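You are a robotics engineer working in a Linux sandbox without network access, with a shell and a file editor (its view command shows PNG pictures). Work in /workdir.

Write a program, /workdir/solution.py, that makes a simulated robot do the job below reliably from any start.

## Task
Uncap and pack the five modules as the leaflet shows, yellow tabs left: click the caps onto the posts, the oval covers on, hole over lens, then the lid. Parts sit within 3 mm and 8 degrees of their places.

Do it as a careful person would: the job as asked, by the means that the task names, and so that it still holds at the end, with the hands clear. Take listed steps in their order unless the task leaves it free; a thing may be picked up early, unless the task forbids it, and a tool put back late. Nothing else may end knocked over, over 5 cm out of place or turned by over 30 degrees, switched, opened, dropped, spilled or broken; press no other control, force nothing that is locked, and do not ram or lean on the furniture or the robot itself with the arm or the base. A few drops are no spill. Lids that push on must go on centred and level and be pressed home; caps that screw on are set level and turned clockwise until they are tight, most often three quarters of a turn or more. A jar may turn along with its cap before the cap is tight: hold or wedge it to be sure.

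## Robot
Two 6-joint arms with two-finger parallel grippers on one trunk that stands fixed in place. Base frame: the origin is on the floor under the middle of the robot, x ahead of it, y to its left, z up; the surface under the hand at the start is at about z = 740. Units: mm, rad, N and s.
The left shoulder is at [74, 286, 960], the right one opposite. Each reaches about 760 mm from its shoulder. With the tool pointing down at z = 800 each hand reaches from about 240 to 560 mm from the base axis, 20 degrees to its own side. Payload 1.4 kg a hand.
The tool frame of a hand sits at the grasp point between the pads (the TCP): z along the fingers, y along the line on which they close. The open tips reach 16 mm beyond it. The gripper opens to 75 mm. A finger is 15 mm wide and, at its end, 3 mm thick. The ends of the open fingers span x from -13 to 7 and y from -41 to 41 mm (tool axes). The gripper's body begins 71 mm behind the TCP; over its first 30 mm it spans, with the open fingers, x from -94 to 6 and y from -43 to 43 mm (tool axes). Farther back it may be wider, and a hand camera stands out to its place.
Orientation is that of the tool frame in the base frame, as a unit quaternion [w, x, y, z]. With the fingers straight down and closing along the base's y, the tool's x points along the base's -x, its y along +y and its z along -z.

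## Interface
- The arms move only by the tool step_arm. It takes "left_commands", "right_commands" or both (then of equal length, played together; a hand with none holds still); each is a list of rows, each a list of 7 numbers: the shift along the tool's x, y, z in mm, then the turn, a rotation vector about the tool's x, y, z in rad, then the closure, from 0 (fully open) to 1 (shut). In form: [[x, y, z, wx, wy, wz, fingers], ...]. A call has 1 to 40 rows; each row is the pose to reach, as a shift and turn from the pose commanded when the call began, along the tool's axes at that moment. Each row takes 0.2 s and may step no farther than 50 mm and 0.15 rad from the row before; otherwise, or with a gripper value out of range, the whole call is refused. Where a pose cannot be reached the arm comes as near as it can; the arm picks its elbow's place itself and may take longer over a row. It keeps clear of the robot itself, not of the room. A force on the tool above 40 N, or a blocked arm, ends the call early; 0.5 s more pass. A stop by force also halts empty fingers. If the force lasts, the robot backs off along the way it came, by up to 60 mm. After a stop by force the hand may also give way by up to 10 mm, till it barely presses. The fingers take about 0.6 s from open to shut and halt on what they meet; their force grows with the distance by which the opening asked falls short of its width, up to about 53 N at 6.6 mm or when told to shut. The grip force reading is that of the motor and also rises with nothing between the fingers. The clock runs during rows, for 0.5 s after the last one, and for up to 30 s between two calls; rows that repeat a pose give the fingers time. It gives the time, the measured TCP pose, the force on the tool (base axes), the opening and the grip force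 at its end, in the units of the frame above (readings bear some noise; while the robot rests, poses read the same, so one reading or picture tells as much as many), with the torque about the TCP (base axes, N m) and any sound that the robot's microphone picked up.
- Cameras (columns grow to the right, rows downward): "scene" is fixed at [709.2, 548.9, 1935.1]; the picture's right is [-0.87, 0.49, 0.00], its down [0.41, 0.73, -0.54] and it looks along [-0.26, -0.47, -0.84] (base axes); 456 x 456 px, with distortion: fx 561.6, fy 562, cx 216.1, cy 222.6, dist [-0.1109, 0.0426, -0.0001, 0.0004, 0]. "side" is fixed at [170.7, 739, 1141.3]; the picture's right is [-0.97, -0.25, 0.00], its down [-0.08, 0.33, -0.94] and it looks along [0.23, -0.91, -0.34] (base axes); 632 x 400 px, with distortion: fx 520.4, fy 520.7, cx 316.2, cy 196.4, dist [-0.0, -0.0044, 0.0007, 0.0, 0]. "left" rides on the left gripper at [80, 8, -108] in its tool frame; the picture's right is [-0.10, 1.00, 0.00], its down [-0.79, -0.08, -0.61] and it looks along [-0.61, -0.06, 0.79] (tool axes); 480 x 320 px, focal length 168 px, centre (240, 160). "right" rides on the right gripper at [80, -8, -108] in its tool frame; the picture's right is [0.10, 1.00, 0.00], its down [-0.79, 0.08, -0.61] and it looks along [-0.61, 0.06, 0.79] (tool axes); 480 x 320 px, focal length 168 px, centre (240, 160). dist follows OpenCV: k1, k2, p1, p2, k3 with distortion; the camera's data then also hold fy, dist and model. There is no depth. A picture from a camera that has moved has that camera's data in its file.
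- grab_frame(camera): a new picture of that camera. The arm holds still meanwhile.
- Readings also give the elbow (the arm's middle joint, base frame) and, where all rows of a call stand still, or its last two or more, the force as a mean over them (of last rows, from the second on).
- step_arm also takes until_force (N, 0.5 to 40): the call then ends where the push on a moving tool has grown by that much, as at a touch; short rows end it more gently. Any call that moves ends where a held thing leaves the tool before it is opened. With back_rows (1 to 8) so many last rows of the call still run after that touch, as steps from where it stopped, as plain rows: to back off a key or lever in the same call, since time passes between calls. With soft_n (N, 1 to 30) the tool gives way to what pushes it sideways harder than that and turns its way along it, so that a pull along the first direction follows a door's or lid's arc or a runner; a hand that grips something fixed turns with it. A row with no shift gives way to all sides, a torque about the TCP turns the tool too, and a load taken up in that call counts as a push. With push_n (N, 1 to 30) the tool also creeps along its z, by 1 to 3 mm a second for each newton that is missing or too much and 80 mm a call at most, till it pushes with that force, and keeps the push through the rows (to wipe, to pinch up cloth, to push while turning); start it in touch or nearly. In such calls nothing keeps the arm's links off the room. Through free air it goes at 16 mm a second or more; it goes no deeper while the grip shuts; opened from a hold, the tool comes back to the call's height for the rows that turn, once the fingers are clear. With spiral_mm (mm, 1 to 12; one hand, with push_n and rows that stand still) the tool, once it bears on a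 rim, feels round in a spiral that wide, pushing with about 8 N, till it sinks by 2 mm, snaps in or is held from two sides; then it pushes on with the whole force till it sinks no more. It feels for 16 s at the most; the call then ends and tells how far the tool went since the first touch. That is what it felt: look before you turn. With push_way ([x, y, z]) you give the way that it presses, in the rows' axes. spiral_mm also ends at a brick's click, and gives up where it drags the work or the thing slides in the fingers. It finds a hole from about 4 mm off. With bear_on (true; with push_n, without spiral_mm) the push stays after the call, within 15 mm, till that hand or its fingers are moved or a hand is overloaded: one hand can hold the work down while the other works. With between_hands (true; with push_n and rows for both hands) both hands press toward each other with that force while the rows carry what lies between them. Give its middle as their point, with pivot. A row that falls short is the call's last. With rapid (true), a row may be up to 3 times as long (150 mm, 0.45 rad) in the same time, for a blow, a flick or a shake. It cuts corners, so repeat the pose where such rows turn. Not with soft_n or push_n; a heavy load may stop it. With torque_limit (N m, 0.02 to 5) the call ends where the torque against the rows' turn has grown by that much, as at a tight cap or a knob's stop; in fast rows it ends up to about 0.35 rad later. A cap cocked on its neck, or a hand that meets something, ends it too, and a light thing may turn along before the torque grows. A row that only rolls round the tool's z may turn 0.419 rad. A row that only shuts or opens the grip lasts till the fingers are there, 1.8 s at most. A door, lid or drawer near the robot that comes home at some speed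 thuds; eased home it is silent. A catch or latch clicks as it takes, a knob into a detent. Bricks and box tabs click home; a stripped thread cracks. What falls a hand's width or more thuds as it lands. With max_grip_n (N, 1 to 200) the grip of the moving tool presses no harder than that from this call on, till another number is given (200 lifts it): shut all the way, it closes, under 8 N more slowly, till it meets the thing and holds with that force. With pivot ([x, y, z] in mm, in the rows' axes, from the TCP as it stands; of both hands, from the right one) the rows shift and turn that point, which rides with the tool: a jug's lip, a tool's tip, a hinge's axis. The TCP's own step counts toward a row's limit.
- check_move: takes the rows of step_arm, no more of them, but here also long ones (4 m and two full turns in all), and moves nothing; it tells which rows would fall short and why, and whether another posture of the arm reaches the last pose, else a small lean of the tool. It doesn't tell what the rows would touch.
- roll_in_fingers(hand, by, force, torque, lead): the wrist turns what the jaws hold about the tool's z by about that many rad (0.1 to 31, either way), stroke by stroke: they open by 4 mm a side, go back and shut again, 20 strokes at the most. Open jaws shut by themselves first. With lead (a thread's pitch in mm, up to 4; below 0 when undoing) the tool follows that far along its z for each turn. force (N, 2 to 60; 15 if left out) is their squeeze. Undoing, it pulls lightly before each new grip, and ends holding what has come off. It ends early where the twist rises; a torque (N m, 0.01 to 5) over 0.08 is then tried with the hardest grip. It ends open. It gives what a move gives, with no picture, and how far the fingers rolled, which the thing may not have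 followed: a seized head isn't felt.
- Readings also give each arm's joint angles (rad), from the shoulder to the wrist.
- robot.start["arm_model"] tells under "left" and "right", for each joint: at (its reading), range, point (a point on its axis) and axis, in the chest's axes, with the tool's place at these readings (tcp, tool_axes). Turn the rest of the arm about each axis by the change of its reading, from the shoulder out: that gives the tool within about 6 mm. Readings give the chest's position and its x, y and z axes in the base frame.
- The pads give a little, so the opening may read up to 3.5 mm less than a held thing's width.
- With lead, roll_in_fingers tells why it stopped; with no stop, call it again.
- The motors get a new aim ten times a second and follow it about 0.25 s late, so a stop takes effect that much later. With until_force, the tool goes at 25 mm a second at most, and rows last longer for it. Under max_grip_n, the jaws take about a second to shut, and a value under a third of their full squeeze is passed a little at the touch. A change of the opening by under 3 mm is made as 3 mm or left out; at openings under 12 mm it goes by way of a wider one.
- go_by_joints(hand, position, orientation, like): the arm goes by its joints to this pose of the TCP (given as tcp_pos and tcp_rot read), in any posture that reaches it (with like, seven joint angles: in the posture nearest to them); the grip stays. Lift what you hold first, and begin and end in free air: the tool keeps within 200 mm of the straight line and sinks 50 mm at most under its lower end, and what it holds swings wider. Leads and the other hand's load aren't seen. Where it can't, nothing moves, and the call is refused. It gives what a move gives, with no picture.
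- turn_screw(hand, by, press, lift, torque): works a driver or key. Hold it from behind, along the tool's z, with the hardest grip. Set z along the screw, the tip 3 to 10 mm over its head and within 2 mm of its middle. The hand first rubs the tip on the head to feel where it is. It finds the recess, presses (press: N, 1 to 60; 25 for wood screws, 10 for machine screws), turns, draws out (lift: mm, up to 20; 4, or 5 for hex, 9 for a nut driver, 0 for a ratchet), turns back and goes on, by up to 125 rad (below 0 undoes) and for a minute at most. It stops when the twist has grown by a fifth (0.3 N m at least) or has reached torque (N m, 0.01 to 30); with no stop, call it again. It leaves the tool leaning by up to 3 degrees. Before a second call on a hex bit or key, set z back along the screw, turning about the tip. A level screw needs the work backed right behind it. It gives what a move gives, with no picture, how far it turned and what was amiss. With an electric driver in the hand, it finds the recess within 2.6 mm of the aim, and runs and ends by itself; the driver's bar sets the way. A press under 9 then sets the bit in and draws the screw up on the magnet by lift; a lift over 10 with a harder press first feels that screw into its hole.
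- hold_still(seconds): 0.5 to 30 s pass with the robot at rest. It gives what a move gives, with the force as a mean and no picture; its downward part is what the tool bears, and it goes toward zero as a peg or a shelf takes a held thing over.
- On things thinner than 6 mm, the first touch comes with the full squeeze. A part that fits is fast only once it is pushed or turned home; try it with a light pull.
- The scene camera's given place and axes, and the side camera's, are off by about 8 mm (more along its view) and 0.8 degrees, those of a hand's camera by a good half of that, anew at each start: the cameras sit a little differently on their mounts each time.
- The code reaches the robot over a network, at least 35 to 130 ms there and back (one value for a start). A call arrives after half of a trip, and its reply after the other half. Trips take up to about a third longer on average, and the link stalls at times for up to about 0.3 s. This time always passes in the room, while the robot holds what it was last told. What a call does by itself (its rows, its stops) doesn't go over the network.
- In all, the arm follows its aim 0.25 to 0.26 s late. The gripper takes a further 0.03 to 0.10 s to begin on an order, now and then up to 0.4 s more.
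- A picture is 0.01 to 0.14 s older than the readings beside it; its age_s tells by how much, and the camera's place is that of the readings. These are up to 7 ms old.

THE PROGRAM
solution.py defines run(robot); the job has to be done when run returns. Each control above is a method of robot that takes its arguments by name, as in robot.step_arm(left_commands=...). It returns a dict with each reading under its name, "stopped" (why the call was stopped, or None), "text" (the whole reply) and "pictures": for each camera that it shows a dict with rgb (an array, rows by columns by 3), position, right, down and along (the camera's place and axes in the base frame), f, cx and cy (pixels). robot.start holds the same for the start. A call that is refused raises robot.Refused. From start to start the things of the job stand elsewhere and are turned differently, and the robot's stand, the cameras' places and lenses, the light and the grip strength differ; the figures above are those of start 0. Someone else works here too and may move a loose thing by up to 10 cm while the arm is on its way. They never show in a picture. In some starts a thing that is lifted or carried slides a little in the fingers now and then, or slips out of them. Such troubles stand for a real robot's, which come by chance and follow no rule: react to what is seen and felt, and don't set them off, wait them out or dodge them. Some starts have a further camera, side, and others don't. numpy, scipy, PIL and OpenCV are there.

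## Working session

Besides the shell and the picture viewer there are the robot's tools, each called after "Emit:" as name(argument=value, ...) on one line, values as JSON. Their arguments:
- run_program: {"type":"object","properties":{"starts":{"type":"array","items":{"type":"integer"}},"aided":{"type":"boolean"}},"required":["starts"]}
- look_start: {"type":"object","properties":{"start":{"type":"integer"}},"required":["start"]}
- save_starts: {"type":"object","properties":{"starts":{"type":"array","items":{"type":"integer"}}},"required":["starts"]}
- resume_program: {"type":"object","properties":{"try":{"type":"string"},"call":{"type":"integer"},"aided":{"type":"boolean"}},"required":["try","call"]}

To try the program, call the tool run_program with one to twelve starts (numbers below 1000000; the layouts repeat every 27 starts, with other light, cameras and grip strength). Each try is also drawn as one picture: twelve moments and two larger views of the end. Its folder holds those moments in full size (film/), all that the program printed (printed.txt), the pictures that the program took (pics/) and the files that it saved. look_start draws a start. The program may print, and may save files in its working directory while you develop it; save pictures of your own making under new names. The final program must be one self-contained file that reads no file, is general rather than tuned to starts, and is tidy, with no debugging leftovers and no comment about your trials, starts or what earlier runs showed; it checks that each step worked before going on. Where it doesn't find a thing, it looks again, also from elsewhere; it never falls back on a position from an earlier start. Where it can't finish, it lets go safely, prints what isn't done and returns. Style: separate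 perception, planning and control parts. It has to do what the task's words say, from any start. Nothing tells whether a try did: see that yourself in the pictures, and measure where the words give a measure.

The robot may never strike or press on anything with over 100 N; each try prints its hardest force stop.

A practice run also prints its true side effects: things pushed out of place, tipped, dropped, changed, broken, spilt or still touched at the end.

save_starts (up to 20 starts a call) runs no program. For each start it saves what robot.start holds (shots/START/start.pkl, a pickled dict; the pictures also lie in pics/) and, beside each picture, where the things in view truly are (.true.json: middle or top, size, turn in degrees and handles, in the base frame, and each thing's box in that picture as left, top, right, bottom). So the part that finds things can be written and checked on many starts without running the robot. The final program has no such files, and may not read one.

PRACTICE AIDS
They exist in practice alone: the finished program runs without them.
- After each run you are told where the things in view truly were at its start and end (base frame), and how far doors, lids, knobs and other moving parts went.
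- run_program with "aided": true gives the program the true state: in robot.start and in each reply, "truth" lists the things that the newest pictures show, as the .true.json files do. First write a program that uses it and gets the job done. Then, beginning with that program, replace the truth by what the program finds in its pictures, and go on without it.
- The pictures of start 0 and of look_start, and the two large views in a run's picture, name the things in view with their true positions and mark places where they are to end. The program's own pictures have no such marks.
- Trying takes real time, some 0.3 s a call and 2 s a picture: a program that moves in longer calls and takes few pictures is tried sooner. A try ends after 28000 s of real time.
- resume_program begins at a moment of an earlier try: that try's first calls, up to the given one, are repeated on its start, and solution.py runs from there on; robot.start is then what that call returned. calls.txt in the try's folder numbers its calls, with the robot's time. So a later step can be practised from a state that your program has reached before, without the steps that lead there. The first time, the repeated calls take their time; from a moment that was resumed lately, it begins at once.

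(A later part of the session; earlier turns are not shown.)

```bash
cd /workdir && ls && wc -l src/*.py && cat mk.sh && cat src/a_geometry.py src/b_shapes.py
```

```text
a1.py
a2.py
a3.py
ba.py
devlib.py
e1.py
e10.py
e11.py
e2.py
e3.py
e4.py
e5.py
e6.py
e7.py
e8.py
e9.py
edge.py
g1.py
g2.py
grip.pkl
h1.py
h2.py
k1.py
k2.pkl
k2.py
k3.py
k4.py
k5.py
k6.py
lib.py
lid0.pkl
m1.py
m10.py
m2.py
m3.py
m4.py
m5.py
m6.py
m7.py
m8.py
m9.py
mk.sh
mont.py
old
p1.py
p2.py
pics
plate.pkl
plate2.pkl
plot.py
q1.py
runs
s1.py
s2.py
s3.py
s4.py
s5.py
s6.py
shots
solution.py
src
start0
t1.py
t2.py
truth.py
up.py
v
x_common.py
  188 src/a_geometry.py
  268 src/b_shapes.py
  316 src/c_vision.py
  208 src/d_scene.py
  257 src/f_arm.py
   31 src/z_dev.py
 1268 total
#!/bin/bash
cat src/[a-y]_*.py src/z_dev.py "$@" > solution.py
"""Uncap five camera modules and pack them in a blister, as the leaflet shows.

The file has five parts: geometry, the shapes of the things, perception, planning and
control. Lengths are in mm and angles in rad; a pose is a 4 x 4 matrix in the base frame.
"""
import itertools

import cv2
import numpy as np
from scipy.spatial.transform import Rotation

# ======================================================================================
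# Geometry
# ======================================================================================

DEG = np.pi / 180
UP = np.array([0.0, 0.0, 1.0])
FINGERS_DOWN = np.diag([-1.0, 1.0, -1.0])


def skew(v):
    v = np.asarray(v, float)
    m = np.zeros(v.shape[:-1] + (3, 3))
    m[..., 2, 1], m[..., 0, 2], m[..., 1, 0] = v[..., 0], v[..., 1], v[..., 2]
    return m - np.swapaxes(m, -1, -2)


def rotation(vector):
    """Rotation matrices of one or many rotation vectors."""
    vector = np.asarray(vector, float)
    angle = np.linalg.norm(vector, axis=-1)[..., None, None]
    k = skew(vector)
    return np.eye(3) + np.sinc(angle / np.pi) * k + 0.5 * np.sinc(angle / (2 * np.pi)) ** 2 * k @ k


def rotation_vector(matrix):
    return Rotation.from_matrix(matrix).as_rotvec()


def pose(position=(0.0, 0.0, 0.0), axes=None):
    position = np.asarray(position, float)
    axes = np.eye(3) if axes is None else np.asarray(axes, float)
    result = np.zeros(np.broadcast_shapes(position.shape[:-1], axes.shape[:-2]) + (4, 4))
    result[..., :3, :3], result[..., :3, 3], result[..., 3, 3] = axes, position, 1.0
    return result


def flat_pose(x, y, z, yaw=0.0):
    return pose([x, y, z], rotation([0.0, 0.0, yaw]))


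def inverse(frame):
    axes = np.swapaxes(frame[..., :3, :3], -1, -2)
    return pose(-(axes @ frame[..., :3, 3:])[..., 0], axes)


def apply(frame, points):
    return np.asarray(points, float) @ np.swapaxes(frame[..., :3, :3], -1, -2) + (
        frame[..., None, :3, 3] if frame.ndim > 2 else frame[:3, 3])


def step_pose(step):
    """The pose of a step: a shift and a rotation vector."""
    step = np.asarray(step, float)
    return pose(step[..., :3], rotation(step[..., 3:]))


def pose_step(frame):
    return np.concatenate([frame[..., :3, 3], rotation_vector(frame[..., :3, :3])], axis=-1)


def shifted(frame, shift):
    result = frame.copy()
    result[..., :3, 3] += shift
    return result


def raised(frame, height):
    return shifted(frame, height * UP)


def between(a, b, share):
    """Poses on the straight way from a to b."""
    share = np.asarray(share, float)[..., None]
    turn = rotation_vector(a[:3, :3].T @ b[:3, :3])
    return pose(a[:3, 3] + share * (b[:3, 3] - a[:3, 3]), a[:3, :3] @ rotation(share * turn))


def yaw_of(frame):
    return np.arctan2(frame[1, 0] - frame[0, 1], frame[0, 0] + frame[1, 1])


def tilt_of(frame):
    return np.arccos(np.clip(frame[2, 2], -1, 1))


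def wrap(angle, period=2 * np.pi):
    return (angle + period / 2) % period - period / 2


def nearest_rotation(matrix):
    u, _, v = np.linalg.svd(np.asarray(matrix, float))
    return u @ v


def tool_axes(yaw=0.0, lean=0.0):
    """Fingers down, turned by yaw, and leaning so that the tips point away from the camera."""
    return rotation([0.0, 0.0, yaw]) @ rotation([0.0, -lean, 0.0]) @ FINGERS_DOWN


class Chain:
    """The kinematics of one arm; all methods take one posture or an array of them."""

    JOINTS = [0, 1, 3, 4, 5, 6]
    SHOULDER = (20.0, 40.9)                     # from the foot: outward and up
    UPPER, FORE, KNUCKLE = 264.0, 252.26, 73.9  # lengths of the links
    STRAIGHT = 0.2401                           # the reading of a straight elbow
    WRIST = (-44.05, 0.0, -166.4)               # where the last two axes cross, in the tool frame

    def __init__(self, start, side):
        model = start["arm_model"][side]
        chest = pose(start["chest position"], nearest_rotation(np.transpose(start["chest axes"])))
        self.home = np.array(model["at"])[self.JOINTS]
        self.low, self.high = np.array(model["range"])[self.JOINTS].T
        self.points = apply(chest, np.array(model["point"])[self.JOINTS])
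        axes = np.array(model["axis"])[self.JOINTS] @ chest[:3, :3].T
        self.axes = axes / np.linalg.norm(axes, axis=1, keepdims=True)
        self.tool = chest @ pose(model["tcp"], nearest_rotation(np.transpose(model["tool_axes"])))
        self.base = self.points[0]
        self.mirror = 1 if side == "left" else -1

    def frames(self, q):
        """The tool's pose, and the joints' points and axes."""
        turns = rotation((np.asarray(q, float) - self.home)[..., None] * self.axes)
        links = pose(self.points - (turns @ self.points[..., None])[..., 0], turns)
        moved, points, axes = links[..., 0, :, :], [], []
        for j in range(6):
            if j:
                moved = moved @ links[..., j, :, :]
            points.append(moved[..., :3, :3] @ self.points[j] + moved[..., :3, 3])
            axes.append(moved[..., :3, :3] @ self.axes[j])
        return moved @ self.tool, np.stack(points, -2), np.stack(axes, -2)

    def forward(self, q):
        return self.frames(q)[0]

    def jacobian(self, q):
        tool, points, axes = self.frames(q)
        sweep = np.cross(axes, tool[..., None, :3, 3] - points)
        return tool, np.swapaxes(np.concatenate([sweep, axes], -1), -1, -2)

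    def posture(self, goal):
        """Joint angles for the goal in closed form, and by how much the arm is too short."""
        wrist = apply(goal, [self.WRIST])[..., 0, :] - self.base
        azimuth = np.arctan2(wrist[..., 1], wrist[..., 0])
        axes = rotation(-azimuth[..., None] * UP) @ goal[..., :3, :3]
        pitch = np.arctan2(axes[..., 0, 2], axes[..., 2, 2]) % (2 * np.pi)
        sway = np.arcsin(np.clip(axes[..., 1, 2], -1, 1))
        out = np.hypot(wrist[..., 0], wrist[..., 1]) - self.SHOULDER[0] - self.KNUCKLE * np.sin(pitch)
        up = wrist[..., 2] - self.SHOULDER[1] - self.KNUCKLE * np.cos(pitch)
        stretch = np.hypot(out, up)
        bend = np.arccos(np.clip((stretch ** 2 - self.UPPER ** 2 - self.FORE ** 2) / (2 * self.UPPER * self.FORE), -1, 1))
        lift = np.arctan2(out, up) - np.arctan2(self.FORE * np.sin(bend), self.UPPER + self.FORE * np.cos(bend))
        elbow = bend + self.STRAIGHT
        unrolled = rotation((pitch - np.pi)[..., None] * [0, 1, 0]) @ rotation(sway[..., None] * [1, 0, 0]) @ FINGERS_DOWN
        rolled = np.swapaxes(unrolled, -1, -2) @ axes
        roll = np.arctan2(-rolled[..., 1, 0], rolled[..., 0, 0])
        q = np.stack([-self.mirror * azimuth, lift, elbow, pitch - lift - elbow,
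                      np.pi / 2 + self.mirror * sway, self.mirror * roll], -1)
        return q, np.maximum(stretch - self.UPPER - self.FORE, 0)

    def solve(self, goal):
        """Exact joint angles for the goal, and by how much the arm is too short."""
        q, short = self.posture(goal)
        scale = np.array([1, 1, 1, 200, 200, 200.0])
        for _ in range(2):
            tool, jacobian = self.jacobian(q)
            turn = rotation_vector(goal[..., :3, :3] @ np.swapaxes(tool[..., :3, :3], -1, -2))
            error = np.concatenate([goal[..., :3, 3] - tool[..., :3, 3], turn], -1) * scale
            weighted = np.swapaxes(jacobian * scale[:, None], -1, -2)
            normal = weighted @ np.swapaxes(weighted, -1, -2) + 25.0 * np.eye(6)
            q = q + np.linalg.solve(normal, weighted @ error[..., None])[..., 0] * (short == 0)[..., None]
        return q, short

    def margin(self, q):
        """How far the posture is from the joints' stops and from a straight elbow."""
        low = np.where(np.arange(6) == 2, self.STRAIGHT + 0.15, self.low)
        return np.minimum(q - low, self.high - q).min(-1)


# ======================================================================================
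# Shapes of the things, each in its own frame with z = 0 at its foot
# ======================================================================================

GREY, BLUE, VALUE, RED = range(4)     # the picture channel in which an outline shows best
DARK, BRIGHT, EITHER = 1, -1, 0       # how the inside of an outline compares with the outside


def rounded_box(half_x, half_y, radius, spacing, centre=(0.0, 0.0)):
    """Points and outward normals, anticlockwise round a box with round corners."""
    points, normals = [], []
    for k in range(4):
        turn = rotation([0, 0, k * np.pi / 2])[:2, :2]
        a, b = ((half_x, half_y), (half_y, half_x))[k % 2]
        count = int(round(2 * (b - radius) / spacing))
        for y in (b - radius) * ((2 * np.arange(count) + 1) / max(count, 1) - 1):
            points.append(turn @ [a, y])
            normals.append(turn[:, 0])
        count = int(round(radius * np.pi / 2 / spacing))
        for angle in (np.arange(count) + 0.5) / max(count, 1) * np.pi / 2:
            normal = np.array([np.cos(angle), np.sin(angle)])
            points.append(turn @ ([a - radius, b - radius] + radius * normal))
            normals.append(turn @ normal)
    return np.array(points) + centre, np.array(normals)


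def circle(radius, spacing, centre=(0.0, 0.0)):
    return rounded_box(radius, radius, radius, spacing, centre)


def polygon(corners, spacing):
    points, normals = [], []
    for a, b in zip(np.array(corners), np.roll(corners, -1, axis=0)):
        length = np.linalg.norm(b - a)
        count = max(1, int(round(length / spacing)))
        points += [a + (b - a) * (k + 0.5) / count for k in range(count)]
        normals += [np.array([b[1] - a[1], a[0] - b[0]]) / length] * count
    return np.array(points), np.array(normals)


def stack(line, rings):
    """The points of a closed line at several heights; rings are pairs of inset and height."""
    xy, normals = line
    return np.array([np.column_stack([xy - inset * normals, np.full(len(xy), height)]) for inset, height in rings])


def box_corners(low, high):
    return np.array(list(itertools.product(*zip(low, high))), float)


class Part:
    """Anything that shows edges: edges(eye) gives their points, tangents, channels and polarities."""

    channel, polarity = VALUE, DARK

    def edges(self, eye):
        points, tangents = self.outline(eye)
        return points, tangents, np.full(len(points), self.channel), np.full(len(points), self.polarity)


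class Rim(Part):
    """The outline of a low prism, seen from above; with far_side, only that of its top."""

    def __init__(self, line, low, high, channel, polarity, far_side=False):
        (self.xy, self.normal), self.low, self.high = line, low, high
        self.channel, self.polarity, self.far_side = channel, polarity, far_side
        self.corners = stack(line, [(0, low), (0, high)]).reshape(-1, 3)

    def outline(self, eye):
        far = ((self.xy - eye[:2]) * self.normal).sum(1) > 0
        points = np.column_stack([self.xy, np.where(far, self.high, self.low)])
        keep = far | (not self.far_side)
        return points[keep], np.cross(UP, np.column_stack([self.normal, 0 * far]))[keep]


class Mark(Rim):
    """A flat outline, which shows only on the side that it faces."""

    def __init__(self, line, height, channel, polarity, facing=1):
        super().__init__(line, height, height, channel, polarity)
        self.facing = facing

    def outline(self, eye):
        points, tangents = super().outline(eye)
        keep = self.facing * (eye[2] - self.high) > 0.25 * np.linalg.norm(points - eye, axis=1)
        return points[keep], self.facing * tangents[keep]


class Solid(Part):
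    """A convex body; its outline is the hull of its corners as seen from the eye."""

    def __init__(self, corners, count=44, channel=VALUE, polarity=DARK):
        self.corners, self.count = np.reshape(corners, (-1, 3)), count
        self.channel, self.polarity = channel, polarity

    def flatten(self, eye, points):
        ahead = self.corners.mean(0) - eye
        right = np.cross(ahead, [0.31, 0.53, 0.79])
        axes = np.array([right, np.cross(right, ahead), ahead])
        local = (points - eye) @ (axes / np.linalg.norm(axes, axis=1, keepdims=True)).T
        return (np.linalg.norm(ahead) * local[:, :2] / np.maximum(local[:, 2:], 5.0)).astype(np.float32)

    def outline(self, eye):
        flat = self.flatten(eye, self.corners)
        order = cv2.convexHull(flat, returnPoints=False)[:, 0]
        order = np.r_[order, order[0]]
        way = np.r_[0, np.cumsum(np.linalg.norm(np.diff(flat[order], axis=0), axis=1))]
        places = np.interp((np.arange(self.count) + 0.5) / self.count * way[-1], way, np.arange(len(way)))
        a, b = self.corners[order[places.astype(int)]], self.corners[order[places.astype(int) + 1]]
        return a + (b - a) * (places % 1)[:, None], (b - a) / np.linalg.norm(b - a, axis=1, keepdims=True)

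    def overlaps(self, eye, points, margin=0.8):
        hull = cv2.convexHull(self.flatten(eye, self.corners))
        return np.array([cv2.pointPolygonTest(hull, (float(x), float(y)), True) > -margin
                         for x, y in self.flatten(eye, points)], bool)


class Shape:
    """Parts that belong together; of several solids, only the common outline counts."""

    def __init__(self, *parts):
        self.parts = parts
        self.corners = np.vstack([part.corners for part in parts])

    def edges(self, eye):
        solids = [part for part in self.parts if isinstance(part, Solid)]
        found = []
        for part in self.parts:
            edges = part.edges(eye)
            for other in solids if part in solids else ():
                if other is not part:
                    free = ~other.overlaps(eye, edges[0])
                    edges = [values[free] for values in edges]
            found.append(edges)
        return [np.concatenate(values) for values in zip(*found)]


class Placed:
    """A shape at a pose within another frame."""

    def __init__(self, shape, frame):
        self.shape, self.frame = shape, frame
        self.corners = apply(frame, shape.corners)

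    def edges(self, eye):
        points, tangents, channel, polarity = self.shape.edges(apply(inverse(self.frame), eye))
        return apply(self.frame, points), tangents @ self.frame[:3, :3].T, channel, polarity


class Fingers(Part):
    """The outline of both fingers in the tool frame, as the hand's own camera sees it."""

    OUTER = np.column_stack([np.full(11, 6.0),
                             [1.99, 3.64, 5.01, 6.43, 7.54, 9.93, 12.47, 14.97, 17.06, 19.15, 20.83],
                             [16.6, 10.1, 2.1, -5.9, -11.9, -17.9, -23.9, -29.9, -34.9, -39.9, -43.9]])
    INNER = np.array([(2.12, -0.39, 16.1), (-9.08, -0.12, 10.1), (-17.67, 0.23, 2.1), (-24.58, 0.59, -5.9),
                      (-32.8, 1.04, -15.9), (-40.98, 1.49, -25.9)])
    TIP = np.array([5.0, 1.2, 16.2])

    def __init__(self, width):
        self.width = width

    def outline(self, eye):
        points, tangents = [], []
        for side in (-1, 1):
            for line, sense in ((self.OUTER, -side), (self.INNER, side)):
                line = (line + [0, self.width / 2, 0]) * [1, side, 1]
                for a, b in zip(line[:-1], line[1:]):
                    points += [a + (b - a) * (k + 0.5) / 4 for k in range(4)]
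                    tangents += [sense * (b - a) / np.linalg.norm(b - a)] * 4
            points.append((self.TIP + [0, self.width / 2, 0]) * [1, side, 1])
            tangents.append([0.0, -1.0, 0.0])
        return np.array(points), np.array(tangents)


def gripper_hulls(width):
    """Convex pieces of the gripper, in the tool frame, for a given opening."""
    tip = [(6.6, 0, 16), (6.6, 2, 16), (-7, 0, 16), (-7, 2, 16)]
    middle = [(6.6, 0, -13), (6.6, 7.2, -13), (-28, 0, -13), (-28, 4, -13)]
    root = [(6.6, 0, -70), (6.6, 23, -70), (6.6, 22, -48), (-94, 0, -66), (-94, 12, -70), (-52, 0, -45)]
    hulls = [(np.array(piece, float) + [0, width / 2, 0]) * [1, side, 1]
             for side in (-1, 1) for piece in (tip + middle, middle + root)]
    half = max(45.0, width / 2 + 23)
    return hulls + [box_corners((-94, -half, -100), (6.6, half, -63))]


class Block:
    """An upright box with round corners, as an obstacle."""

    def __init__(self, frame, half_x, half_y, height, radius=0.0):
        self.centre = frame @ pose([0, 0, height / 2])
        self.half, self.radius = np.array([half_x, half_y, height / 2]), radius

    def distance(self, points):
        beyond = np.abs((points - self.centre[:3, 3]) @ self.centre[:3, :3]) - self.half
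        flat = beyond[..., :2] + self.radius
        sideways = np.linalg.norm(np.maximum(flat, 0), axis=-1) + np.minimum(flat.max(-1), 0) - self.radius
        upward = beyond[..., 2]
        return np.hypot(np.maximum(sideways, 0), np.maximum(upward, 0)) + np.minimum(np.maximum(sideways, upward), 0)


class Kind:
    """A sort of thing: how it looks, how big it is, and where and how hard it is gripped."""

    def __init__(self, name, shape, size, height, period, low, squeeze, waist=None, steepest=46):
        self.name, self.shape, self.height = name, shape, height
        self.size = size                # half length, half width and corner radius of its footprint
        self.waist = waist or size      # the same where the pads take it
        self.period = period            # the turn after which it looks the same, 0 if it is round
        self.low = low                  # the height of the finger tips' lowest corner
        self.squeeze = squeeze
        self.steepest = steepest * DEG  # how far the fingers may lean
        self.long = size[0] > 50

    def width(self, closing):
        """Its width between pads that close along this direction."""
        half_x, half_y, radius = self.waist
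        return 2 * (np.abs(closing[..., :2]) @ [half_x - radius, half_y - radius] + radius)


TABLE_Z = 740.0
TURN = 2 * np.pi
UPSIDE_DOWN = pose(axes=rotation([0, np.pi, 0]))

PLATE_TOP, POST_PITCH, POCKET_PITCH = 10.0, 45.0, 33.6
NEST = flat_pose(-75.0, 0, PLATE_TOP, np.pi / 2)
POSTS = [pose([0, POST_PITCH * k, PLATE_TOP]) for k in range(-2, 3)]
POST_HEIGHT, CAP_ON_POST, CAP_ON_MODULE = 17.9, 11.7, 11.0
POCKET_FLOOR, COVER_ON_MODULE, LID_ON_BLISTER = 2.0, 11.5, 9.0
BRACKET_CORNERS = np.array([(-22.5, 71), (-17.62, 71), (-17.62, 85.02), (17.62, 85.02),
                            (17.62, 71), (22.5, 71), (22.5, 89.9), (-22.5, 89.9)])
BRACKETS = Shape(*[Rim(polygon(side * BRACKET_CORNERS + NEST[:2, 3], 5.0), PLATE_TOP, PLATE_TOP + 5, GREY, DARK)
                   for side in (-1, 1)])
PLATE_RIM = Rim(rounded_box(67.64, 118.62, 0, 12.0, (-41.25, 0)), 0, PLATE_TOP, GREY, BRIGHT, far_side=True)
POST = Solid(stack(circle(12.62, 1.6), [(4.1, 17.85), (1.88, 15.6), (0, 9.1), (0, 0)]), 30, BLUE)
BARE_PLATE = Shape(PLATE_RIM, BRACKETS, *[Placed(POST, frame) for frame in POSTS])

CAP_BODY = stack(circle(12.29, 1.6), [(2.54, 10.6), (0.23, 6.4), (0, 5.0), (0, 0)])
CAP_DISC = Mark(circle(6.79, 2.0), 10.6, GREY, BRIGHT)
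MODULE_BASE = stack(circle(12.5, 1.6), [(1.1, 10.5), (0, 7.8), (0, 0)])
MODULE_HEAD = Solid(stack(rounded_box(6.66, 10.3, 6.66, 1.6), [(0, 19.75), (0, 9)]))
CONTACTS = Mark(rounded_box(6.4, 3.7, 0, 1.6), 0, RED, BRIGHT, facing=-1)
TAB = np.array([-12.8, 0, 4.0])
COVER_BODY = Solid(stack(rounded_box(8.55, 12.55, 8.55, 1.6), [(1.0, 10.3), (0, 8.8), (0, 0)]))
COVER_RING = Mark(circle(4.41, 1.4, (0, -1.45)), 10.3, GREY, BRIGHT)
FLANGE = Mark(rounded_box(89.3, 21.95, 0, 6.0), 12, GREY, BRIGHT)
POCKETS = [flat_pose(POCKET_PITCH * k, 0, POCKET_FLOOR, np.pi) for k in range(-2, 3)]
POCKET_RIMS = [Mark(rounded_box(14.8, 14.8, 8.2, 4.0, frame[:2, 3]), 12, GREY, DARK) for frame in POCKETS]

ROUND = (12.4, 12.4, 12.4)
CAP = Kind("cap", Shape(Solid(CAP_BODY), CAP_DISC), ROUND, 10.6, 0, 1.0, 35, steepest=31)
CAPPED = Kind("capped module",
              Shape(Solid([CAP_BODY[0] + CAP_ON_MODULE * UP, CAP_BODY[1] + CAP_ON_MODULE * UP, MODULE_BASE[-1]]),
                    Placed(CAP_DISC, pose(CAP_ON_MODULE * UP))), ROUND, 21.6, 0, 11.5, 35, steepest=31)
MODULE = Kind("module", Shape(Solid(MODULE_BASE), MODULE_HEAD), ROUND, 19.75, TURN, 12.0, 20, waist=(6.66, 10.3, 6.66))
COVER = Kind("cover", Shape(COVER_BODY, COVER_RING), (8.55, 12.55, 8.55), 10.3, TURN, 2.0, 25)
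OVERTURNED_COVER = Kind("overturned cover", Placed(COVER.shape, pose([0, 0, 10.3]) @ UPSIDE_DOWN),
                        COVER.size, 10.3, np.pi, 4.0, 20)
BLISTER = Kind("blister", Shape(FLANGE, *POCKET_RIMS), (89.3, 21.95, 0.0), 12.0, np.pi, 5.5, 15, steepest=36)
LID = Kind("lid", Mark(rounded_box(91.2, 23.6, 0, 4.0), 16, GREY, BRIGHT), (91.2, 23.6, 0.0), 16.0, np.pi, 5.0, 20,
           steepest=36)

TRAY_SIZES, TRAY_RIM, TRAY_FLOOR, TRAY_HEIGHT = [(119.5, 109.5), (119.5, 69.5)], 10.5, 8.0, 13.0
LEAFLET_HALF, LEAFLET_SLANT = 211.5, 303.0
LEAFLET_FACE = pose(axes=rotation([0, -60 * DEG, 0])) @ pose([LEAFLET_SLANT / 2, 0, 0])
LEAFLET = Placed(Mark(rounded_box(LEAFLET_SLANT / 2, LEAFLET_HALF, 0, 18.0), 0, GREY, BRIGHT), LEAFLET_FACE)
```

```bash
cd /workdir && cat src/c_vision.py
```

```text
# ======================================================================================
# Perception: pictures, and fitting shapes to them
# ======================================================================================

GAMMA = 2.2


def shade(light):
    """The picture's value for an amount of light."""
    return 255 * np.maximum(light, 0) ** (1 / GAMMA)


def sample(image, uv):
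    """The image's values at any array of pixel positions."""
    flat = np.asarray(uv, np.float32).reshape(-1, 2)
    padded = np.zeros((-(-len(flat) // 1024) * 1024, 2), np.float32)
    padded[:len(flat)] = flat
    if not len(flat):
        return np.zeros(np.shape(uv)[:-1] + image.shape[2:], image.dtype)
    values = cv2.remap(image, padded.reshape(-1, 1024, 2), None, cv2.INTER_CUBIC, borderMode=cv2.BORDER_REPLICATE)
    return values.reshape((-1,) + image.shape[2:])[:len(flat)].reshape(np.shape(uv)[:-1] + image.shape[2:])


def picture_pose(picture):
    return pose(picture["position"], nearest_rotation(np.transpose([picture[k] for k in ("right", "down", "along")])))


class Shot:
    """A picture without distortion, the pose of its camera, and the pixels that are hidden."""

    def __init__(self, picture, camera=None):
        self.camera = picture_pose(picture) if camera is None else camera
        self.focal = np.array([picture["f"], picture.get("fy", picture["f"])])
        self.centre = np.array([picture["cx"], picture["cy"]]) - 0.5
        rgb = np.ascontiguousarray(picture["rgb"], np.uint8)
        if "dist" in picture:
            matrix = np.array([[self.focal[0], 0, self.centre[0]], [0, self.focal[1], self.centre[1]], [0, 0, 1]])
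            rgb = cv2.undistort(rgb, matrix, np.array(picture["dist"], float))
        self.rgb = rgb.astype(np.float32)
        light = (self.rgb / 255) ** GAMMA
        self.channels = [light.mean(2), light[..., 2].copy(), light.max(2), light[..., 0] - light[..., 1]]
        self.hidden = np.zeros(rgb.shape[:2], np.uint8)
        self.blurred = {}

    def smooth(self, channel, blur):
        if (channel, blur) not in self.blurred:
            self.blurred[channel, blur] = cv2.GaussianBlur(np.log(shade(self.channels[channel]) + 15), (0, 0), blur)
        return self.blurred[channel, blur]

    @property
    def eye(self):
        return self.camera[:3, 3]

    def pixels(self, local):
        return local[..., :2] / np.maximum(local[..., 2:], 0.1) * self.focal + self.centre

    def project(self, points):
        return self.pixels(apply(inverse(self.camera), points))

    def on_plane(self, uv, height):
        local = (np.asarray(uv, float) - self.centre) / self.focal
        rays = np.concatenate([local, np.ones(local.shape[:-1] + (1,))], -1) @ self.camera[:3, :3].T
        return self.eye + rays * (height - self.eye[2]) / np.minimum(rays[..., 2:], -1e-3)

    def masked(self, hulls, margin=2):
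        """The same shot with these convex bodies hidden as well."""
        shot = Shot.__new__(Shot)
        shot.__dict__.update(self.__dict__)
        mask = np.zeros_like(self.hidden)
        for hull in hulls:
            local = apply(inverse(self.camera), hull)
            if local[:, 2].max() > 5:
                uv = np.round(np.clip(self.pixels(local), -4000, 4000)).astype(np.int32)
                cv2.fillConvexPoly(mask, cv2.convexHull(uv), 1)
        if margin:
            mask = cv2.dilate(mask, cv2.getStructuringElement(cv2.MORPH_ELLIPSE, (2 * margin + 1,) * 2))
        shot.hidden = self.hidden | mask
        return shot

    def sees(self, uv):
        ij = np.round(uv).astype(int)
        size = np.array(self.hidden.shape[::-1])
        inside = ((ij >= 3) & (ij < size - 3)).all(-1)
        ij = np.clip(ij, 0, size - 1)
        return inside & (self.hidden[ij[..., 1], ij[..., 0]] == 0)

    def share_seen(self, shape, frame):
        points = shape.edges(apply(inverse(frame), self.eye))[0]
        return self.sees(self.project(apply(frame, points))).sum() / max(len(points), 1)

    def edge_pixels(self, frame, points, tangents):
        """Where edges of a thing at this pose (or these poses) lie, and their outward normals."""
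        relative = inverse(self.camera) @ frame
        local = apply(relative, points)
        normal = np.cross(local, tangents @ np.swapaxes(relative[..., :3, :3], -1, -2))[..., :2]
        return self.pixels(local), normal / (np.linalg.norm(normal, axis=-1, keepdims=True) + 1e-9), local


def find_edges(image, uv, normals, reach, polarity):
    """The offset and the height of the clearest step in brightness along each normal."""
    offsets = np.arange(-reach - 1, reach + 1.01, 0.5)
    lines = uv[:, None] + offsets[:, None] * normals[:, None]
    sideways = (normals[:, ::-1] * [1, -1])[:, None]
    profile = sample(image, np.stack([lines - sideways, lines, lines + sideways])).mean(0)
    slope, offsets = profile[:, 2:] - profile[:, :-2], offsets[1:-1]
    slope = np.where(polarity[:, None] == EITHER, np.abs(slope), slope * polarity[:, None])
    height = np.abs(shade(profile[:, 2:]) - shade(profile[:, :-2])) * (slope > 0)
    peak = np.zeros(slope.shape, bool)
    peak[:, 1:-1] = (slope[:, 1:-1] >= slope[:, :-2]) & (slope[:, 1:-1] > slope[:, 2:])
    merit = np.where(peak, height, 0) * np.exp(-0.5 * (offsets / reach) ** 2)
    k, rows = merit.argmax(1).clip(1, len(offsets) - 2), np.arange(len(uv))
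    before, best, after = slope[rows, k - 1], slope[rows, k], slope[rows, k + 1]
    found = merit.max(1) > 0
    offset = offsets[k] + 0.25 * (before - after) / np.minimum(before - 2 * best + after, -1e-12)
    return np.where(found, offset, 0), np.where(found, height[rows, k], 0)


def contrast(shot, shape, frames, blur=1.2, limit=0.4):
    """For each pose, how well the shape's edges lie on steps in brightness."""
    eye = apply(inverse(frames[len(frames) // 2]), shot.eye)
    points, tangents, channel, polarity = shape.edges(eye)
    uv, normals, _ = shot.edge_pixels(frames, points, tangents)
    steps = np.zeros(uv.shape[:2], np.float32)
    for k in np.unique(channel):
        image = shot.smooth(k, blur)
        here, stride = uv[:, channel == k], normals[:, channel == k] * 1.3 * blur
        steps[:, channel == k] = sample(image, here + stride) - sample(image, here - stride)
    steps = np.clip(np.where(polarity == EITHER, np.abs(steps), steps * polarity), -limit, limit)
    seen = shot.sees(uv)
    return (steps * seen).sum(1) / np.maximum(seen.sum(1), 0.5 * len(points) + 1)


def best_pose(shot, shape, frames, **options):
    return frames[contrast(shot, shape, frames, **options).argmax()]


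def search_near(shots, shape, frame, reach, turns=(0.0,), step=1.0, **options):
    """The best contrast of a shape that is shifted and turned on its floor, and its pose there."""
    shifts, found = pose(grid(span(reach, step), span(reach, step), [0])), []
    for turn in turns:
        frames = frame @ shifts @ flat_pose(0, 0, 0, turn)
        scores = np.mean([contrast(shot, shape, frames, **options) for shot in shots], axis=0)
        found.append((scores.max(), frames[scores.argmax()]))
    return max(found, key=lambda pair: pair[0])


def grid(*ranges):
    return np.stack(np.meshgrid(*ranges, indexing="ij"), -1).reshape(-1, len(ranges))


def span(half, step):
    count = int(round(half / step))
    return np.arange(-count, count + 1) * step


class Fit:
    """A shape's pose as found in a shot; information is about a step in the thing's own frame."""

    def __init__(self, frame, information, matched, visible):
        self.pose, self.information, self.matched = frame, information, matched
        self.share = matched / max(visible, 1)


def fit_shape(shot, shape, start, spread, expected=None, reaches=(4, 2.5, 1.5), faintest=5.0):
    """Move a shape from the start pose onto the picture's edges.

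    spread holds the standard deviations, or the covariance, of a step from the expected pose, in
    the thing's frame. A slight bloom of all bright areas over the dark ones is allowed for.
    """
    expected = start if expected is None else expected
    prior = np.diag(1 / np.square(spread)) if np.ndim(spread) == 1 else np.linalg.inv(spread)
    frame = start
    for reach in reaches:
        points, tangents, channel, polarity = shape.edges(apply(inverse(frame), shot.eye))
        uv, normals, _ = shot.edge_pixels(frame, points, tangents)
        seen = shot.sees(uv)
        offset, height = np.zeros(len(uv)), np.zeros(len(uv))
        for k in np.unique(channel[seen]):
            pick = seen & (channel == k)
            offset[pick], height[pick] = find_edges(shot.channels[k], uv[pick], normals[pick], reach, polarity[pick])
        target = uv + offset[:, None] * normals
        clear = (height > faintest) * np.minimum(1, height / (3 * faintest))
        for scale in np.array([0.6, 0.4, 0.3, 0.3]) * reach:
            relative = inverse(shot.camera) @ frame
            local = apply(relative, points)
            error = ((shot.pixels(local) - target) * normals).sum(1)
            depth = np.maximum(local[:, 2:], 5.0)
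            across = normals * shot.focal / depth
            pull = np.column_stack([across, -(across * local[:, :2] / depth).sum(1)]) @ relative[:3, :3]
            jacobian = np.hstack([pull, np.cross(points, pull)])
            weight = clear / (1 + (error / scale) ** 2) ** 2 / 0.4 ** 2
            bloom = weight * polarity / np.sqrt(weight @ polarity ** 2 + 0.15 ** -2)
            weighted = jacobian.T * weight - np.outer(jacobian.T @ bloom, bloom)
            information = weighted @ jacobian
            gradient = weighted @ error + prior @ pose_step(inverse(expected) @ frame)
            frame = frame @ step_pose(-np.linalg.solve(information + prior, gradient))
    return Fit(frame, information, int(((clear > 0) & (np.abs(error) < 0.7)).sum()), int(seen.sum()))


def find_mount(picture, tool):
    """The hand camera's true pose in the tool frame, from the outline of the open fingers."""
    nominal = inverse(tool) @ picture_pose(picture)
    shot = Shot(picture, np.eye(4))
    expected = inverse(nominal)
    fingers = Fingers(75.0)
    start = best_pose(shot, fingers, pose(grid(span(10, 2), span(10, 2), span(20, 4))) @ expected, blur=1.5)
    fit = fit_shape(shot, fingers, start, [6, 6, 6, 0.006, 0.006, 0.006], expected, (4, 3, 2, 1.5))
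    return inverse(fit.pose), fit.share


def blobs(mask, smallest):
    count, _, stats, centres = cv2.connectedComponentsWithStats(mask.astype(np.uint8))
    return [(centres[k], stats[k, 4]) for k in range(1, count) if stats[k, 4] >= smallest]


def yellowness(rgb):
    red, green, blue = np.moveaxis(rgb, -1, 0)
    return (np.minimum(red, 1.15 * green) - blue) / (red + 20)


def guess_plate(shots):
    """The plate's rough pose, from its row of five yellow posts, or None."""
    row = POST_PITCH * np.arange(-2, 3)
    best, best_score = None, 2.5
    for shot in shots:
        found = [shot.on_plane(uv, TABLE_Z + 17)[:2] for uv, _ in blobs(yellowness(shot.rgb) > 0.42, 15)]
        found = np.array([xy for xy in found if 200 < xy[0] < 750 and abs(xy[1]) < 450]).reshape(-1, 2)
        for a, b in itertools.permutations(found, 2):
            gaps = round(np.linalg.norm(b - a) / POST_PITCH)
            along = (b - a) / np.linalg.norm(b - a)
            if not 2 <= gaps <= 4 or along[1] < 0.7:
                continue
            posts = a + (row[:, None] - row[0]) * (b - a) / (gaps * POST_PITCH)
            miss = np.linalg.norm(posts[:, None] - found, axis=2).min(1)
            score = np.exp(-(miss / 8) ** 2).sum() - abs(np.linalg.norm(b - a) / gaps - POST_PITCH) / 10
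            if score > best_score:
                best, best_score = flat_pose(*posts[2], TABLE_Z, np.arctan2(-along[0], along[1])), score
    return best


def search_plate(shot, shape, expected):
    """The plate's pose in a shot whose camera may be off by several degrees."""
    frame = expected
    for turn, roll, depth, step, blur in ((0.26, 0.12, 0.0, 0.02, 2.5), (0.03, 0.06, 24.0, 0.01, 1.5)):
        steps = grid([0], [0], span(depth, 8.0), span(turn, step), span(turn, step), span(roll, 2 * step))
        frame = best_pose(shot, shape, shot.camera @ step_pose(steps) @ inverse(shot.camera) @ frame, blur=blur)
    return fit_shape(shot, shape, frame, [20, 20, 20, 0.1, 0.1, 0.1], reaches=(7, 5, 3, 2, 1.5))


class Map:
    """A grid on a level plane, onto which shots are laid."""

    CELL = 2.0

    def __init__(self, low, high, height):
        xs, ys = (np.arange(a, b, self.CELL) for a, b in zip(low, high))
        self.points = grid(xs, ys, [height]).reshape(len(xs), len(ys), 3)

    def lay(self, shot, image):
        """The image's values on the grid, and where the shot has a fair view of it."""
        uv = shot.project(self.points)
        rays = shot.eye - self.points
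        return sample(image, uv), shot.sees(uv) & (rays[..., 2] > 0.4 * np.linalg.norm(rays, axis=-1))

    def slopes(self, shots, channel, faint):
        """The direction of the sharp steps in brightness that the shots agree on."""
        total, count = 0.0, 0.5
        for shot in shots:
            image, seen = self.lay(shot, shot.smooth(channel, 0.5))
            image = cv2.GaussianBlur(image, (0, 0), 1.2)
            slope = np.stack(np.gradient(image), -1)
            broad = np.linalg.norm(cv2.GaussianBlur(slope, (0, 0), 4.0), axis=-1, keepdims=True)
            seen = cv2.erode(seen.astype(np.uint8), np.ones((5, 5)))[..., None]
            total = total + seen * slope / (np.linalg.norm(slope, axis=-1, keepdims=True) + broad + faint)
            count = count + seen
        return (total / count).astype(np.float32)

    def match(self, shots, half, channel, faint):
        """The best place for a bright rectangle, and how well its long sides and its ends show."""
        slopes = self.slopes(shots, channel, faint)
        xy, normals = rounded_box(*half, 0, self.CELL)
        ends = np.abs(normals[:, 0]) > 0.5
        weights = np.where(ends, 0.4 / ends.sum(), 0.6 / (~ends).sum())
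        size, found = int(np.hypot(*half) / self.CELL) + 2, []
        for yaw in np.arange(0, np.pi, 1.5 * DEG):
            turn = rotation(yaw * UP)[:2, :2]
            kernel = np.zeros((2 * size + 1, 2 * size + 1, 2), np.float32)
            cells = np.round(xy @ turn.T / self.CELL).astype(int) + size
            np.add.at(kernel, tuple(cells.T), -weights[:, None] * normals @ turn.T)
            score = sum(cv2.filter2D(slopes[..., k], -1, kernel[..., k], borderType=cv2.BORDER_CONSTANT) for k in (0, 1))
            x, y, _ = self.points.reshape(-1, 3)[score.argmax()]
            found.append((float(score.max()), x, y, yaw))
        score, x, y, yaw = max(found)
        return score, flat_pose(x, y, TABLE_Z, yaw)

    def dark_spots(self, shot):
        """The middles of dark patches of the size of a module or a cover."""
        image, seen = self.lay(shot, shade(shot.channels[VALUE]))
        around = cv2.medianBlur(np.clip(image, 0, 255).astype(np.uint8), 41)
        dark = cv2.morphologyEx((image < 0.68 * around).astype(np.uint8), cv2.MORPH_CLOSE, np.ones((3, 3)))
        dark = cv2.morphologyEx(dark * seen, cv2.MORPH_OPEN, np.ones((3, 3)))
        return [self.points[int(round(row)), int(round(column))] for (column, row), area in blobs(dark, 25) if area < 420]


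def tab_evidence(shot, frame):
    """Above zero if a module's yellow tab is where the pose has it, below zero if it is opposite."""
    evidence = 0.0
    for sense in (1, -1):
        points = apply(frame, (TAB + grid(span(1, 1), span(2, 1), span(2, 1))) * [sense, sense, 1])
        ray = shot.eye - points.mean(0)
        uv = shot.project(points)
        if -sense * frame[:3, 0] @ ray > -0.05 * np.linalg.norm(ray) and shot.sees(uv).mean() > 0.7:
            evidence += sense * np.clip(np.percentile(yellowness(sample(shot.rgb, uv)), 80) - 0.22, -0.1, 0.3)
    return evidence
```

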